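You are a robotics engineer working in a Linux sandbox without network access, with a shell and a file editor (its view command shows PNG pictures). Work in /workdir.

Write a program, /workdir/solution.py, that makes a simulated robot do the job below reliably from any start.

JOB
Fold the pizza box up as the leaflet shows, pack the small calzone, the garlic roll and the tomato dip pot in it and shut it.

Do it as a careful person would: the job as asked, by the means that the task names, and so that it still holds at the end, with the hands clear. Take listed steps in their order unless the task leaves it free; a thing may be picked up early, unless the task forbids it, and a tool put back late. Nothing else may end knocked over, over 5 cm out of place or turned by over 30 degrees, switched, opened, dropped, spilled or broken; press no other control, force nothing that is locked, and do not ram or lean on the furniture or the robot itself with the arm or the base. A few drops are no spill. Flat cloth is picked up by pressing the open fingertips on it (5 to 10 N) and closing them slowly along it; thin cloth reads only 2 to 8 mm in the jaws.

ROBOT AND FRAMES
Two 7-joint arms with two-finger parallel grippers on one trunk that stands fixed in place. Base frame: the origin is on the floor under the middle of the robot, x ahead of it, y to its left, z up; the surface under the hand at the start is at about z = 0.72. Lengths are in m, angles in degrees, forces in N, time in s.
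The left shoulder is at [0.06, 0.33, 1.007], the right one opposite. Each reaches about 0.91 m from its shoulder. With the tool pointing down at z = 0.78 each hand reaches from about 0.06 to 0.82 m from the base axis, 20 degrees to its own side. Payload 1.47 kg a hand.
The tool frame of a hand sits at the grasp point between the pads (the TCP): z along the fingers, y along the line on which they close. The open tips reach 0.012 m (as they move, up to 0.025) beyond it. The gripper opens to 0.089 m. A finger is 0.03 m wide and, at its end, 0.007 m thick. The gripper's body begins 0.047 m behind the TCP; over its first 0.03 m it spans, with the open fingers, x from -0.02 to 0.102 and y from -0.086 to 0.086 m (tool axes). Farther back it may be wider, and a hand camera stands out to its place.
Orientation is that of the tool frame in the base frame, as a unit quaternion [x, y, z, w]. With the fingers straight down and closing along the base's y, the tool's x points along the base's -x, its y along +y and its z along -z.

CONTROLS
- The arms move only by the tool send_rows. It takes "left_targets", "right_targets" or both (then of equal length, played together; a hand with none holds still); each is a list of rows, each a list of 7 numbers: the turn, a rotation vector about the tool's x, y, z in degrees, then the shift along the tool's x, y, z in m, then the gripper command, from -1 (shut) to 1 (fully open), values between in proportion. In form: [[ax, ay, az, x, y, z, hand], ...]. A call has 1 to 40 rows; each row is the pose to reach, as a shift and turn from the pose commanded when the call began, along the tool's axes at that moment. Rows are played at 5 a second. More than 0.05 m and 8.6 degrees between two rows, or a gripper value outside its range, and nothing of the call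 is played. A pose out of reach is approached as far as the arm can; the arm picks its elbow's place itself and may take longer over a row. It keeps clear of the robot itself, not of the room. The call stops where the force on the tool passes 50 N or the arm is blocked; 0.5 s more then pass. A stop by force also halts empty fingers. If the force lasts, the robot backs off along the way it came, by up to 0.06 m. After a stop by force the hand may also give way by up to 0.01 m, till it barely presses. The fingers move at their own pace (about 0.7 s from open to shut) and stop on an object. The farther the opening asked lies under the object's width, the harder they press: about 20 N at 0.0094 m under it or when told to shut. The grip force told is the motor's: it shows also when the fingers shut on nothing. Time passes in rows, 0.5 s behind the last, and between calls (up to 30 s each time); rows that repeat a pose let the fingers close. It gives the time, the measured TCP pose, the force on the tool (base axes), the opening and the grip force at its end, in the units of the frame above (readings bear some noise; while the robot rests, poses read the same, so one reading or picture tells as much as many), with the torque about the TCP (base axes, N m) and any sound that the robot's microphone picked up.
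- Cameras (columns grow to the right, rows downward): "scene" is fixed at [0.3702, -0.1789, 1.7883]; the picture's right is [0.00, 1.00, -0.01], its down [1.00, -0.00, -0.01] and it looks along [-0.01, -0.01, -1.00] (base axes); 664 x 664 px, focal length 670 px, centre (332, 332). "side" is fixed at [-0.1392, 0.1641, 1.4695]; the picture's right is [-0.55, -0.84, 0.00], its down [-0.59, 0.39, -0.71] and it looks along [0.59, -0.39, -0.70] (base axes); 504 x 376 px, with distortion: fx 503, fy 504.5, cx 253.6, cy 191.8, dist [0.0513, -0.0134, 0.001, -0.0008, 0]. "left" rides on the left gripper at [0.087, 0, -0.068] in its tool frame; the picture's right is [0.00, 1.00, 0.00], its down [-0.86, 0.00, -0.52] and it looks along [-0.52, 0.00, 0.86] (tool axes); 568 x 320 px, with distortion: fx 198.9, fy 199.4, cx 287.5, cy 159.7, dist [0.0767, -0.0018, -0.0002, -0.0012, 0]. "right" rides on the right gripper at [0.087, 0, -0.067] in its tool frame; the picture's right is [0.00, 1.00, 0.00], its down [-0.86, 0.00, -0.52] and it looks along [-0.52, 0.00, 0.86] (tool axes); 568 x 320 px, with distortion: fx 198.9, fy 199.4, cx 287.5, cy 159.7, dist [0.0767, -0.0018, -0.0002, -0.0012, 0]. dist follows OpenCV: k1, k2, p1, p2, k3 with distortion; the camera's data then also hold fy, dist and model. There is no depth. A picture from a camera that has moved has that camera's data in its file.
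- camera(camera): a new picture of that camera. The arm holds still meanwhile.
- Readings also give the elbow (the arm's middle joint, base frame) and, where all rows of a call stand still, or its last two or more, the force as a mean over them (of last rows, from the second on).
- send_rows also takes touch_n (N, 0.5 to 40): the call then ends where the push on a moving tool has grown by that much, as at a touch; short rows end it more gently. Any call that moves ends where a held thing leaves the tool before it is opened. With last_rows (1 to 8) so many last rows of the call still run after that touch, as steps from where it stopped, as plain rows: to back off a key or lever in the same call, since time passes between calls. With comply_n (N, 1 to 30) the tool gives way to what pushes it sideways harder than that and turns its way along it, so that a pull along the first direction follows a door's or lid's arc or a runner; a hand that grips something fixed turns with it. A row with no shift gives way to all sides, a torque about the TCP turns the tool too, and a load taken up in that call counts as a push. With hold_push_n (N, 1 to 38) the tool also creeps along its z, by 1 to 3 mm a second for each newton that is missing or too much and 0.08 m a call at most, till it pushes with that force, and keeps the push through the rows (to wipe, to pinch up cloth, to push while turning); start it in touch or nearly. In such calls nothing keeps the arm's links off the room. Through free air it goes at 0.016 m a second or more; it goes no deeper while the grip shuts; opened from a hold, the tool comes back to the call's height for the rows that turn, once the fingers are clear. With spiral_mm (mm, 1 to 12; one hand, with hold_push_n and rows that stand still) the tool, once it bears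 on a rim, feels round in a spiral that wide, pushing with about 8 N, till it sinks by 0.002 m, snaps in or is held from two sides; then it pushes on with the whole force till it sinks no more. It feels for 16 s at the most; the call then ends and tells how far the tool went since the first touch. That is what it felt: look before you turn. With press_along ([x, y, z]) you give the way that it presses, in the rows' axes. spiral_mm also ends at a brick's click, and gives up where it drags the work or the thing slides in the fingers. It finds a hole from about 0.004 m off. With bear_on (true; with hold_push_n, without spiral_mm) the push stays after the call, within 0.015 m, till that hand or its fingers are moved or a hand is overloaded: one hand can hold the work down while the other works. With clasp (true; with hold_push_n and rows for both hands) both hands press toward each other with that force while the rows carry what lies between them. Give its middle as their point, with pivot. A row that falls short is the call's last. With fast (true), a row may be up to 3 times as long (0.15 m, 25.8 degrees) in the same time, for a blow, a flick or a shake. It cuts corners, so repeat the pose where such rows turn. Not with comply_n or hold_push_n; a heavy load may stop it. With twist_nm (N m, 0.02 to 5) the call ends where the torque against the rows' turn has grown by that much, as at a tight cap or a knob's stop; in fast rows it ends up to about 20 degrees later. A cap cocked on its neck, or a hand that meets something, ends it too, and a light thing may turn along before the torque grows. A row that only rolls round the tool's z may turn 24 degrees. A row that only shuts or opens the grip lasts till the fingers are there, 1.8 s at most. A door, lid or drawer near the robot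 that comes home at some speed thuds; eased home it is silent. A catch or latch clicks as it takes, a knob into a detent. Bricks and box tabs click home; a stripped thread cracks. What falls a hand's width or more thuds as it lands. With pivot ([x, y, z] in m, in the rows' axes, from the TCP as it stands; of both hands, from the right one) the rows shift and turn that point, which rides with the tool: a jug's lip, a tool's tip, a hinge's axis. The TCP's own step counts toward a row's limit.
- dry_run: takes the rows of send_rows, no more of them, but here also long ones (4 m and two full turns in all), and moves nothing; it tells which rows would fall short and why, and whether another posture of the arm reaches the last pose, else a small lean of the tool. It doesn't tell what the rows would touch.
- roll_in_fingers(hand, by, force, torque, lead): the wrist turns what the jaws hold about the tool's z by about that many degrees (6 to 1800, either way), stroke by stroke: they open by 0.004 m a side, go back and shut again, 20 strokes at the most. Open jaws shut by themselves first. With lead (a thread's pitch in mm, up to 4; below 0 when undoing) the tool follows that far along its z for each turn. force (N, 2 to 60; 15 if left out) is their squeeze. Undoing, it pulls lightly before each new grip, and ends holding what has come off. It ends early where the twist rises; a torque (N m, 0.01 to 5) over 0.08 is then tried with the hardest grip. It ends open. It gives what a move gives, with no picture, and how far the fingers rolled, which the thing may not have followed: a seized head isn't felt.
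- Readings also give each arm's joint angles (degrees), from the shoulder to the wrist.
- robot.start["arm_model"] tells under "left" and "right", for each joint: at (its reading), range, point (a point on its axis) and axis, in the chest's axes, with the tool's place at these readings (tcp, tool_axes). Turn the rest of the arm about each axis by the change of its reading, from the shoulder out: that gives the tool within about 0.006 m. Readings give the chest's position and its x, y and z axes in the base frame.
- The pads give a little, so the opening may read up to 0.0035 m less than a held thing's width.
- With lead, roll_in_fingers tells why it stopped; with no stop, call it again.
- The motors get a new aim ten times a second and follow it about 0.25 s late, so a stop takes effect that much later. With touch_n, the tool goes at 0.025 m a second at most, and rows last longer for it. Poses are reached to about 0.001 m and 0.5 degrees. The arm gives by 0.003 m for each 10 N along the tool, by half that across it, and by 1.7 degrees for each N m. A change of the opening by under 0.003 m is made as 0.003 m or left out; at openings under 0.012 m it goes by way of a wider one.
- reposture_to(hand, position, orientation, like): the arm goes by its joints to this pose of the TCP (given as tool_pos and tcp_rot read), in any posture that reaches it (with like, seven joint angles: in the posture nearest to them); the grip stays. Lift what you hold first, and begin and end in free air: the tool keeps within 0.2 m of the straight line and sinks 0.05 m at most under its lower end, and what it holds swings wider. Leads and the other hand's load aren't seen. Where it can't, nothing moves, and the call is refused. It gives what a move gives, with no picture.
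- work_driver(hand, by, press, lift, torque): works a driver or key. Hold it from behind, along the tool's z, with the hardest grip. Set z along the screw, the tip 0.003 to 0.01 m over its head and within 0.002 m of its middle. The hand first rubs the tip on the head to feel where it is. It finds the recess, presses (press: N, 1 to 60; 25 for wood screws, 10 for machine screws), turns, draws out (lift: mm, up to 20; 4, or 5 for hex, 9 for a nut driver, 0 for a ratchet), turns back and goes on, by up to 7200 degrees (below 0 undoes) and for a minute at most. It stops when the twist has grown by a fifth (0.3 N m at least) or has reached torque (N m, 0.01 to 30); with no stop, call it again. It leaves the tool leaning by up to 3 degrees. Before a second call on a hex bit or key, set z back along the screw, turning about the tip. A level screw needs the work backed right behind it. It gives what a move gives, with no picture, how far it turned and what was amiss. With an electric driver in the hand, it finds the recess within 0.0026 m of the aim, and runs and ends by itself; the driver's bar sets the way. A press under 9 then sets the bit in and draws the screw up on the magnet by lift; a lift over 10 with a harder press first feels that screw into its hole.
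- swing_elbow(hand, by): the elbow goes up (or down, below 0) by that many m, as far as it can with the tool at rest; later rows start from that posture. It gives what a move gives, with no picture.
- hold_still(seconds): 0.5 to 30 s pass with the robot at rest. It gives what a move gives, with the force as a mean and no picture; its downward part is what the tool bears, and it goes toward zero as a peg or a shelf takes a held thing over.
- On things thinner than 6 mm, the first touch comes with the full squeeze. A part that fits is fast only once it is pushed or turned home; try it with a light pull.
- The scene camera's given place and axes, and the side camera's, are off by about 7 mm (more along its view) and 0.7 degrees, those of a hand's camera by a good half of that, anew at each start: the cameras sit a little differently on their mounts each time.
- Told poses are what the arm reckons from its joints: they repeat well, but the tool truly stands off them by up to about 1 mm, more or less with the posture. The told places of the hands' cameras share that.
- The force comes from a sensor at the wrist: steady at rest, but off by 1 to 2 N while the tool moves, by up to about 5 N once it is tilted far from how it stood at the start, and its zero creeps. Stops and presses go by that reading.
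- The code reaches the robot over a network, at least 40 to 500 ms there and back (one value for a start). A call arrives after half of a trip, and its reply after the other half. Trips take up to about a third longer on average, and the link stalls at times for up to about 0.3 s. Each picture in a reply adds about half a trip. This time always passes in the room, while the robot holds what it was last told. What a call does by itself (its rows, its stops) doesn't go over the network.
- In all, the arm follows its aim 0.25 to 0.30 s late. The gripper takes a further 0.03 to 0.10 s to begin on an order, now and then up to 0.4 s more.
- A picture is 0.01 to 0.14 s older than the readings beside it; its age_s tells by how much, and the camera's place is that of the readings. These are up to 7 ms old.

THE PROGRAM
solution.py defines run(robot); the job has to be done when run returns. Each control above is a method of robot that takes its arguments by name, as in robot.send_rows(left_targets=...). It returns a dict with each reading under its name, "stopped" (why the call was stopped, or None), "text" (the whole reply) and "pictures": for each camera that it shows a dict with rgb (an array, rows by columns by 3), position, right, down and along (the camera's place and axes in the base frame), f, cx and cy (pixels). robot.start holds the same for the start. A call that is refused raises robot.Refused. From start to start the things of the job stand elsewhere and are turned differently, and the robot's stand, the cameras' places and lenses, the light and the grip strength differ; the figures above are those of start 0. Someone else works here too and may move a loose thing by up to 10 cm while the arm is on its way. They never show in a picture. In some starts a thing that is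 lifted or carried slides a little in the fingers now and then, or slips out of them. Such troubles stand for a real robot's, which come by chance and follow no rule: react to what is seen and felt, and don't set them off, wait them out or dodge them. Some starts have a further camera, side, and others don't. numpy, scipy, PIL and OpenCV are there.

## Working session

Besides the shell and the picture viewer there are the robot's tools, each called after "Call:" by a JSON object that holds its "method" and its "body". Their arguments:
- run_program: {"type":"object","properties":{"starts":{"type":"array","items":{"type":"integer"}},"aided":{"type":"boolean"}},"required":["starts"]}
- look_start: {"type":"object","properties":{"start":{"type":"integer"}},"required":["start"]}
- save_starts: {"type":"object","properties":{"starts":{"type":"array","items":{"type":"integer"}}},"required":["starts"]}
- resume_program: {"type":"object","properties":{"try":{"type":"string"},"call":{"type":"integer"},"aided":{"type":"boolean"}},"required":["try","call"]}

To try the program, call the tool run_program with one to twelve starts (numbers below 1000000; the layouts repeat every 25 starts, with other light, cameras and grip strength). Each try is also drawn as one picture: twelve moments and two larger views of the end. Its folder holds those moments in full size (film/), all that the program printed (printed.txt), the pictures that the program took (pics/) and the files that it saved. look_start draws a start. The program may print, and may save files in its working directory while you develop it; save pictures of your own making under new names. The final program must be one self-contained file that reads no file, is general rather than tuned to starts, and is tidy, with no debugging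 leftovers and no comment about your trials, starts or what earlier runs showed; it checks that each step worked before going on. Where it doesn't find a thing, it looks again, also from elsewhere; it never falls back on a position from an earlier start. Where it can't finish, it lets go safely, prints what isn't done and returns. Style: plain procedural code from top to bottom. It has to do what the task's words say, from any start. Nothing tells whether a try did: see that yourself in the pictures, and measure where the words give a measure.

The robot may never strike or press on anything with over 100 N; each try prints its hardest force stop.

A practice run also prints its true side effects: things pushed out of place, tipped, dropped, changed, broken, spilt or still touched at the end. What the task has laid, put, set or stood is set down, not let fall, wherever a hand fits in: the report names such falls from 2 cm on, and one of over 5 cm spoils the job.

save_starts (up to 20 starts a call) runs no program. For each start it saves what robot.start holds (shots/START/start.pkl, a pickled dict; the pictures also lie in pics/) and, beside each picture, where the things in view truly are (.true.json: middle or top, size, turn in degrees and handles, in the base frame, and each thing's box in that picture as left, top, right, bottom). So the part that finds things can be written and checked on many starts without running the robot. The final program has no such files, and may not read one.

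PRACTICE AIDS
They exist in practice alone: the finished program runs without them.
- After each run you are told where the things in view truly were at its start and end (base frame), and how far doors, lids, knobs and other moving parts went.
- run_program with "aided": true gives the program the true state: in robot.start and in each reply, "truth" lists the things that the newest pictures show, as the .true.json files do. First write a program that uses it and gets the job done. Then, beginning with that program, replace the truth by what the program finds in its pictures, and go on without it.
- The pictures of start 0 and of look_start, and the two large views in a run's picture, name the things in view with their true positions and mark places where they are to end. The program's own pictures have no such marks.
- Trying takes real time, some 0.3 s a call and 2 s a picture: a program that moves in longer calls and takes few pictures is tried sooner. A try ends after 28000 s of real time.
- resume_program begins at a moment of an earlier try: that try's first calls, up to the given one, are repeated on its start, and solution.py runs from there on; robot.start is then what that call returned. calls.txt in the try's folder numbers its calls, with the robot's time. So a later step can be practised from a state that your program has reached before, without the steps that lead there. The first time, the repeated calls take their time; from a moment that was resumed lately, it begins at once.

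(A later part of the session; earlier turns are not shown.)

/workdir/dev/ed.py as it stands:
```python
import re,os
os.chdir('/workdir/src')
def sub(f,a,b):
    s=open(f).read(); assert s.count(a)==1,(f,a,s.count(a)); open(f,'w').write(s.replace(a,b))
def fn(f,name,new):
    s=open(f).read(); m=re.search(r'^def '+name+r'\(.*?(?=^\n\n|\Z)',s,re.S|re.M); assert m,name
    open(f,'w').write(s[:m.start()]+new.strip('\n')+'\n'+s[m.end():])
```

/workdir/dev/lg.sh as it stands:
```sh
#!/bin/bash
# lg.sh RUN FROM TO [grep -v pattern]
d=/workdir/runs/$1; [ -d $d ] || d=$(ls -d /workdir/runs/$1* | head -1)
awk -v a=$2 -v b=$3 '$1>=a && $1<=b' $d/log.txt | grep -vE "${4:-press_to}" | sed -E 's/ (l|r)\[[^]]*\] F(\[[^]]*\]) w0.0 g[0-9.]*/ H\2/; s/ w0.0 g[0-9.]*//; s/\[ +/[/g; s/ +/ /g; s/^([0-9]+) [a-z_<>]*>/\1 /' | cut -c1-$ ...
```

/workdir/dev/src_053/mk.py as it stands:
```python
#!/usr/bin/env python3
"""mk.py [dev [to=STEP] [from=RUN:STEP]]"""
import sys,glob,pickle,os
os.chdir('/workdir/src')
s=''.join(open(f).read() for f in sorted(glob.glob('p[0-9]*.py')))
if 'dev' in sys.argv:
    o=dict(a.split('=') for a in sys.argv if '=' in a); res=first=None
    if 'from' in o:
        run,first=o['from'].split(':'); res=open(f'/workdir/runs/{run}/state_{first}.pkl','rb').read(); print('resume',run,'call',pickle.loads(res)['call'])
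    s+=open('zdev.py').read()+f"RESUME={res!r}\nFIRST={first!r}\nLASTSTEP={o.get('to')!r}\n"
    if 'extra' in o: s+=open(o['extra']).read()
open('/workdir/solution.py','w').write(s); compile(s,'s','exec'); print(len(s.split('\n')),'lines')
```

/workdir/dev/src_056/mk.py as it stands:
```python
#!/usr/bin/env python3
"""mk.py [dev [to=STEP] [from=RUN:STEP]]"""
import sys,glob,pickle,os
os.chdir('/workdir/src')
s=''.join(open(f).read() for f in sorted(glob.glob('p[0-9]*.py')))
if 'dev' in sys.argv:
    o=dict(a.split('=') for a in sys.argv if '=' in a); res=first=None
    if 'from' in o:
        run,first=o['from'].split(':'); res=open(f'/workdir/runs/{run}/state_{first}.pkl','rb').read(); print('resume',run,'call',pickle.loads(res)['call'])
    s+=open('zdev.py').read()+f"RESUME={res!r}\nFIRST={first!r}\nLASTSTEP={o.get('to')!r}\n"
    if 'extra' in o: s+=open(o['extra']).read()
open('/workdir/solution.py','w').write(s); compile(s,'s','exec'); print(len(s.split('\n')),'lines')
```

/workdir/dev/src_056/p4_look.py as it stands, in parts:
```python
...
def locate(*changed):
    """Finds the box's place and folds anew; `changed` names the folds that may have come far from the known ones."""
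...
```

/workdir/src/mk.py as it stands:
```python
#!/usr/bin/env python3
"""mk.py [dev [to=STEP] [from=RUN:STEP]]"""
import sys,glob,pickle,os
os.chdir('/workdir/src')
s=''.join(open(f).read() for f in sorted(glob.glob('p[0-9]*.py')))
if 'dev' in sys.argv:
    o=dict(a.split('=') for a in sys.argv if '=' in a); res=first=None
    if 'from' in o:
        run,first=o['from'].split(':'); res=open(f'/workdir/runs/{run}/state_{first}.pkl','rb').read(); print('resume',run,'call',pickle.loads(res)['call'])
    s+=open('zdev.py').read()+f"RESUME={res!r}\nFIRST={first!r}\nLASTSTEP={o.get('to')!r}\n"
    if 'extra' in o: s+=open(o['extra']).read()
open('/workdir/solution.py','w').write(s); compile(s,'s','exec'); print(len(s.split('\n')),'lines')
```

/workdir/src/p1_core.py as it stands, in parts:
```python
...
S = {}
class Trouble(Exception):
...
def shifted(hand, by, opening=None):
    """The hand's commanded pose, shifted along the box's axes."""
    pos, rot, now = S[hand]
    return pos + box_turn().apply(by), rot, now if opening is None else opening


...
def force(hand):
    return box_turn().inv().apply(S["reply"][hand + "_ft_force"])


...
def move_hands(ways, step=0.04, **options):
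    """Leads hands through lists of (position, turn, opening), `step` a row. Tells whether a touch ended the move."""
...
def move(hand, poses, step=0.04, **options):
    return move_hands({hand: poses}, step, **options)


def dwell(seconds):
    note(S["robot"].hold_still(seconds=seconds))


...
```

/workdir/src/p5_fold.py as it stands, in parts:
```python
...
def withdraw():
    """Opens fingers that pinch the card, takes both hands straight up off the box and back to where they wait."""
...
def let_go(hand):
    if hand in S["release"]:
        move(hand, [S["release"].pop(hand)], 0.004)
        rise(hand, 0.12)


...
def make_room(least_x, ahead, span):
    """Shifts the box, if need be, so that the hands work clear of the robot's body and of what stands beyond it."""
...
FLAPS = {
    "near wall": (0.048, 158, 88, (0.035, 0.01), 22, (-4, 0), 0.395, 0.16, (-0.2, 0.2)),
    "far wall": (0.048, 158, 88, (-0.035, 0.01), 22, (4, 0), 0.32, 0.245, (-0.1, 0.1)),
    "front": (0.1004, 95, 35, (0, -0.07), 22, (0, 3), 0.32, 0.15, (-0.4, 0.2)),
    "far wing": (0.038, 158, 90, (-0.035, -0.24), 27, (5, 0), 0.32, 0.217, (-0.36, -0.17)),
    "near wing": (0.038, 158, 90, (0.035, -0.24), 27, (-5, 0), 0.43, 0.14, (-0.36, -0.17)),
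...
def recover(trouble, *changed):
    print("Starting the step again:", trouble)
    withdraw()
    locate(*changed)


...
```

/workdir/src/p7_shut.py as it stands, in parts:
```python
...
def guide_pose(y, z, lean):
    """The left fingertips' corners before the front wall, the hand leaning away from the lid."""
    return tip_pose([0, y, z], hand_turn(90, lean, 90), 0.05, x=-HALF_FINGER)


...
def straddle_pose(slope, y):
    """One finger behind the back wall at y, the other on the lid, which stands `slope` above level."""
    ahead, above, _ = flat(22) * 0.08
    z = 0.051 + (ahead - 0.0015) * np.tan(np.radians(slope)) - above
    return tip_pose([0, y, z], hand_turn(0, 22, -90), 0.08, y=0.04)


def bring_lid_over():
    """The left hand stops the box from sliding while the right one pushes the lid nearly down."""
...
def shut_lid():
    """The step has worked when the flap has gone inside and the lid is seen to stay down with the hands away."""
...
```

View /workdir/dev/b.png

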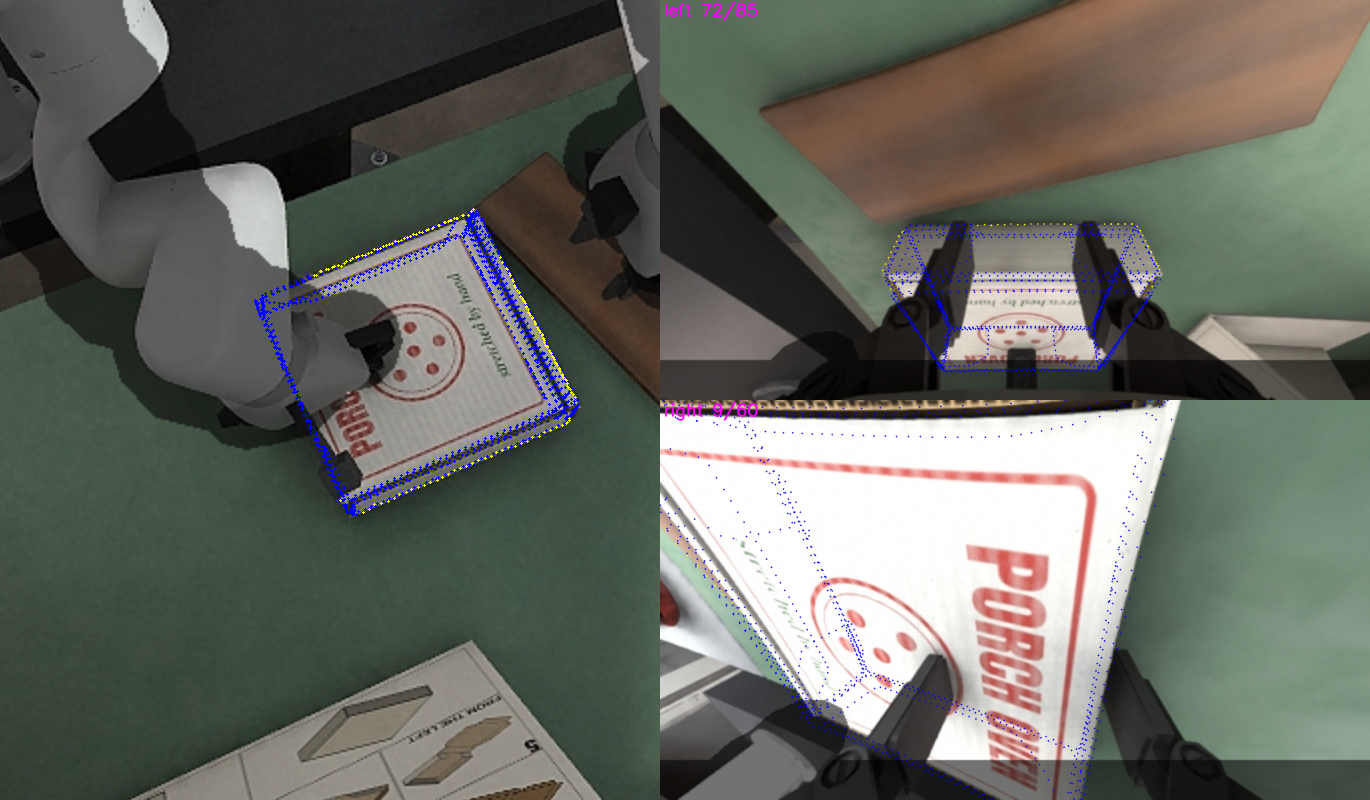

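```bash
cd /workdir/src; python3 - <<'E'
exec(open('/workdir/dev/ed.py').read())
fn('p7_shut.py','tuck_flap','''def tuck_flap():
    """The left fingertips come in just over the front wall and hold the flap behind it while the lid is lowered.
    Tells whether they met the flap, as they do until the lid stays down."""
    move("right", [straddle_pose(15, -0.107)], 0.002)
    move("left", [guide_pose(0.15, 0.054, 10)] * 3, 0.01)
    rest = force("left")
    move("left", [guide_pose(0.125, 0.054, 10)] + [guide_pose(0.09, 0.054, 10)] * 3, 0.003)
    met = (force("left") - rest)[1] > 1.5
    lowering = range(14, -1, -1)
    move_hands({"right": [straddle_pose(slope, -0.107) for slope in lowering],
                "left": [guide_pose(y, 0.054, 10) for y in np.interp(lowering, [1, 8], [0.094, 0.09])]})
    move("left", [guide_pose(0.11, 0.057, 10), guide_pose(0.15, 0.06, 10)], 0.005)
    move("right", [straddle_pose(-1, -0.107)], 0.001)
    dwell(5)
    return met
''')
fn('p7_shut.py','shut_lid','''def shut_lid():
    """The step has worked when the lid is seen to stay down with the hands away."""
    for _ in range(3):
        try:
            make_room(*FLAPS["flap"][6:])
            bring_lid_over()
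            for _ in range(4):
                if not tuck_flap():
                    break
            move("right", [shifted("right", [0, -0.01, 0.02]), shifted("right", [0, -0.02, 0.1])], 0.005)
            withdraw()
            dwell(10)
            S["folds"].update(back=88, lid=91, flap=88)
            locate("lid", "back")
        except Trouble as trouble:
            let_go("left")
            S["folds"].update(back=49, lid=42)
            recover(trouble, "back", "lid", "flap")
        if S["folds"]["back"] + S["folds"]["lid"] > 175:
            return
    raise Trouble("the lid does not stay shut")
''')
E
cat > x/e3.py <<'E'
_tuck = tuck_flap
def tuck_flap():
    if not D.get('once'):
        D['once'] = 1
        move("right", [straddle_pose(s, -0.107) for s in range(14, -2, -1)]); dwell(5)
        return True
    return _tuck()
E
./mk.py dev from=058_start10:shut_lid extra=x/e3.py
```

```text
resume 058_start10 call 825
1581 lines
```

Call:
{"method": "resume_program", "body": {"try": "058_start10", "call": 825, "aided": true}}

```text
start 10: the program ran to its end; ended at 1361 s after 40 calls; force stops 0; side effects: none; picture: runs/061_start10/film.png
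truly, at the start (base frame, m): pizza box middle [0.458, -0.191, 0.721], turned 152.0 degrees; small calzone middle [0.364, 0.143, 0.748], turned 107.0 degrees; pizza box inside top [0.457, -0.192, 0.723], turned 152.0 degrees; garlic roll middle [0.479, 0.177, 0.748], turned -73.0 degrees; tomato dip pot middle [0.557, 0.201, 0.748], turned 107.0 degrees; serving board middle [0.445, 0.167, 0.726], turned 107.0 degrees; pizza box right side middle [0.346, -0.133, 0.721], turned to 0.0 degrees (shut 90.0, open 0.0); pizza box right front ear middle [0.408, -0.016, 0.721], turned to -0.0 degrees (shut 90.0, open 0.0); pizza box back wall middle [0.397, -0.307, 0.721], turned to -0.0 degrees (shut 90.0, open 0.0); pizza box right back ear middle [0.286, -0.248, 0.721], turned to 0.0 degrees (shut 90.0, open 0.0); pizza box front wall middle [0.518, -0.075, 0.721], turned to -0.0 degrees (shut 90.0, open 0.0); pizza box left side middle [0.569, -0.249, 0.721], turned to 0.0 degrees (shut 90.0, open 0.0); pizza box inner wall middle [0.543, -0.027, 0.721], turned to 0.0 degrees (shut 90.0, open 0.0); folded red t-shirt middle [0.429, 0.442, 0.751], turned -89.0 degrees; pizza box wall top middle [0.531, -0.051, 0.721], turned to 0.0 degrees (shut 90.0, open 0.0); pizza box left back ear middle [0.509, -0.364, 0.721], turned to 0.0 degrees (shut 90.0, open 0.0)
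truly, at the end (base frame, m): pizza box middle [0.438, -0.04, 0.721], turned -180.0 degrees; small calzone middle [0.436, -0.084, 0.739], turned 90.0 degrees; pizza box inside top [0.438, -0.042, 0.723], turned -180.0 degrees; garlic roll middle [0.398, 0.0, 0.739], turned -28.0 degrees; pizza box wall top middle [0.437, 0.063, 0.77], turned to 87.2 degrees (shut 90.0, open 0.0); serving board middle [0.445, 0.167, 0.726], turned 107.0 degrees; pizza box front wall middle [0.437, 0.067, 0.746], turned to 89.4 degrees (shut 90.0, open 0.0); pizza box inner wall middle [0.437, 0.06, 0.746], turned to 91.9 degrees (shut 90.0, open 0.0); pizza box lid flap middle [0.437, 0.055, 0.748], turned to 86.6 degrees (shut 90.0, open 0.0); pizza box lid middle [0.438, -0.047, 0.769], turned to 93.1 degrees (shut 90.0, open 0.0); pizza box left lid wing middle [0.533, -0.044, 0.75], turned to 95.3 degrees (shut 90.0, open 0.0); pizza box left side middle [0.539, -0.04, 0.746], turned to 89.9 degrees (shut 90.0, open 0.0); pizza box right lid wing middle [0.343, -0.044, 0.75], turned to 98.1 degrees (shut 90.0, open 0.0); pizza box right side middle [0.336, -0.041, 0.746], turned to 89.9 degrees (shut 90.0, open 0.0); folded red t-shirt middle [0.429, 0.442, 0.751], turned -89.0 degrees; folded red t-shirt middle [0.438, 0.447, 0.73], turned -91.0 degrees
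truly, parts that move: pizza box right side turns from 90 (shut) to 0 (open) degrees: 0 at the start, 0 to 89.9 on the way, 89.9 at the end; pizza box right front ear turns from 90 (shut) to 0 (open) degrees: -0 at the start, -0 to -0 on the way, -0 at the end; pizza box back wall turns from 90 (shut) to 0 (open) degrees: -0 at the start, -0 to 90.5 on the way, 87.4 at the end; pizza box right back ear turns from 90 (shut) to 0 (open) degrees: 0 at the start, 0 to 90 on the way, 89.4 at the end; pizza box front wall turns from 90 (shut) to 0 (open) degrees: -0 at the start, -0 to 90.5 on the way, 89.4 at the end; pizza box left side turns from 90 (shut) to 0 (open) degrees: 0 at the start, 0 to 89.9 on the way, 89.9 at the end; pizza box inner wall turns from 90 (shut) to 0 (open) degrees: 0 at the start, 0 to 91.9 on the way, 91.9 at the end; pizza box wall top turns from 90 (shut) to 0 (open) degrees: 0 at the start, 0 to 87.5 on the way, 87.2 at the end
865 The box is folded, packed and shut.
```

```bash
cd /workdir; W=190 dev/lg.sh 061_start10 830 905 | cut -c1-220
```

```text
830 LOCATE [0.438 -0.044 0.369] [0.73] err[-0.6 -0. 0.2] 0.6s
831 bring_lid_over l*[0. 121.5 33.4] F[-0.4 0.4 0.2] w50.1 
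832 bring_lid_over r*[1.6 -87. 196.5] F[0.6 -1.4 -0.3] w80.0 back=90 lid=20
833 bring_lid_over r*[1.7 -75.6 57.4] F[0.2 0.1 1.3] w80.3 g1.3 lid=71 fbe=90 nbe=90
834 bring_lid_over r*[2.2 -69.4 57.2] F[0.3 -1.8 0.2] w80.0 lid=73
835 bring_lid_over l*[0.9 164.7 51.8] F[-0.2 0.5 0.2] w50.1 
836 tuck_flap r*[2.2 -68.9 39.1] F[-1. -0.1 5.2] w81.6 g3.1 lid=86 flap=46
837 tuck_flap r[2.3 -68.9 38.9] F[-0.6 -0.2 4.9] w81.3 g3.6 
838 tuck_flap r*[2.1 -69.7 56.5] F[0.2 -0.8 -0.4] w80.0 g0.7 back=88 lid=76 flap=48
839 tuck_flap l*[0.6 164.5 51.5] F[-0.2 0.1 0.4] w50.1 
840 tuck_flap l*[0.3 107.6 50.6] F[0.2 6.9 0.3] w49.7 r[2.6 -71.1 61.3] F[-2.6 -5.2 6.9] w82.8 g7.5 front=90 back=86 lid=74 flap=87
841 tuck_flap l*[0.1 109.2 50.7] F[-0.3 2.7 0. ] w50.1 r*[4. -70.4 43.1] F[-0.8 -2.9 9.5] w82.4 g6.7 front=89 back=87 lid=85 flap=99
842 tuck_flap l*[0.2 120.6 53.5] F[-0.6 0.4 0.1] w50.1 lid=89 flap=90
842 ! stopped in row 4 (right hand): the held thing left the tool; the commanded pose is now the measured one
843 tuck_flap l*[0.1 165.3 57.2] F[-0.4 0.3 0.5] w50.1 
844 tuck_flap r*[1.2 -68.9 35.4] F[0.7 -1.8 1.6] w79.6 g0.8 lid=92 flap=87
845 tuck_flap 
846 tuck_flap r*[0.5 -69. 54.3] F[-0. -0.7 -0.9] w78.8 
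847 tuck_flap l*[-0.1 165.1 50.8] F[-0.3 0. 0.6] w50.1 
848 tuck_flap l*[-0.4 104.7 51.8] F[-0.8 0.1 0.9] w50.1 g0.6 
849 tuck_flap l*[0.2 108.4 51.9] F[-0.4 0.2 0.5] w50.1 r*[1. -68.9 35.6] F[-0.1 -0.8 -0.2] w78.8 
850 tuck_flap l*[-0. 164.6 57.6] F[-0.4 0.1 0.6] w50.1 
851 tuck_flap r*[0.9 -69. 35.4] F[1. -1.1 1.4] w79.2 g0.9 
852 tuck_flap 
853 shut_lid r*[0.3 -89.7 133.2] F[-0.1 -0.6 -0.8] w78.8 
854 let_go l*[-0. 180. 77.7] F[-0.4 0. 0.5] w50.1 
855 rise l*[-0.1 180.2 97.3] F[-0.5 0. 0.2] w50.1 
856 rise l*[-0.4 179.7 118.1] F[-0.4 0.4 0.6] w50.1 
857 rise l*[-0.8 180. 137.3] F[-0.2 0.1 0.6] w50.1 j[38 -5 -14 139 12 42 105] 
858 travel l*[41. 220.1 200.7] F[-0.3 0.1 0.5] j[36 -3 -16 124 -1 59 21] 
859 rise r*[-0.7 -90.3 265.7] F[-0.1 -0.5 -0.9] w78.8 j[26 -16 -8 131 22 59 7] 
860 travel r*[38. -380.4 258.8] F[0.2 -0.4 -0.8] j[9 -10 -21 121 -3 68 -10] 
861 elbow_up H[-0. -0.3 -0.8] j[9 -10 -21 121 -3 68 -10] 
861 ! right hand out of reach, approached as far as the arm can: row 1
862 shut_lid 
865 LOCATE [0.438 -0.04 0.215] [0.78] err[0.1 0.7 -0.1] back:90/87 lid:89/93 nbe:85/89 1.9s
865 ##### 825 shut_lid [0.438 -0.04 0.215] e[0.6 0.7 0.2] el0.35 back=87 lid=93 flap=87
865 PRINT The box is folded, packed and shut.
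```

```bash
cd /workdir/src; cp -r /workdir/src /workdir/dev/src_061; ./mk.py dev
```

```text
1574 lines
```

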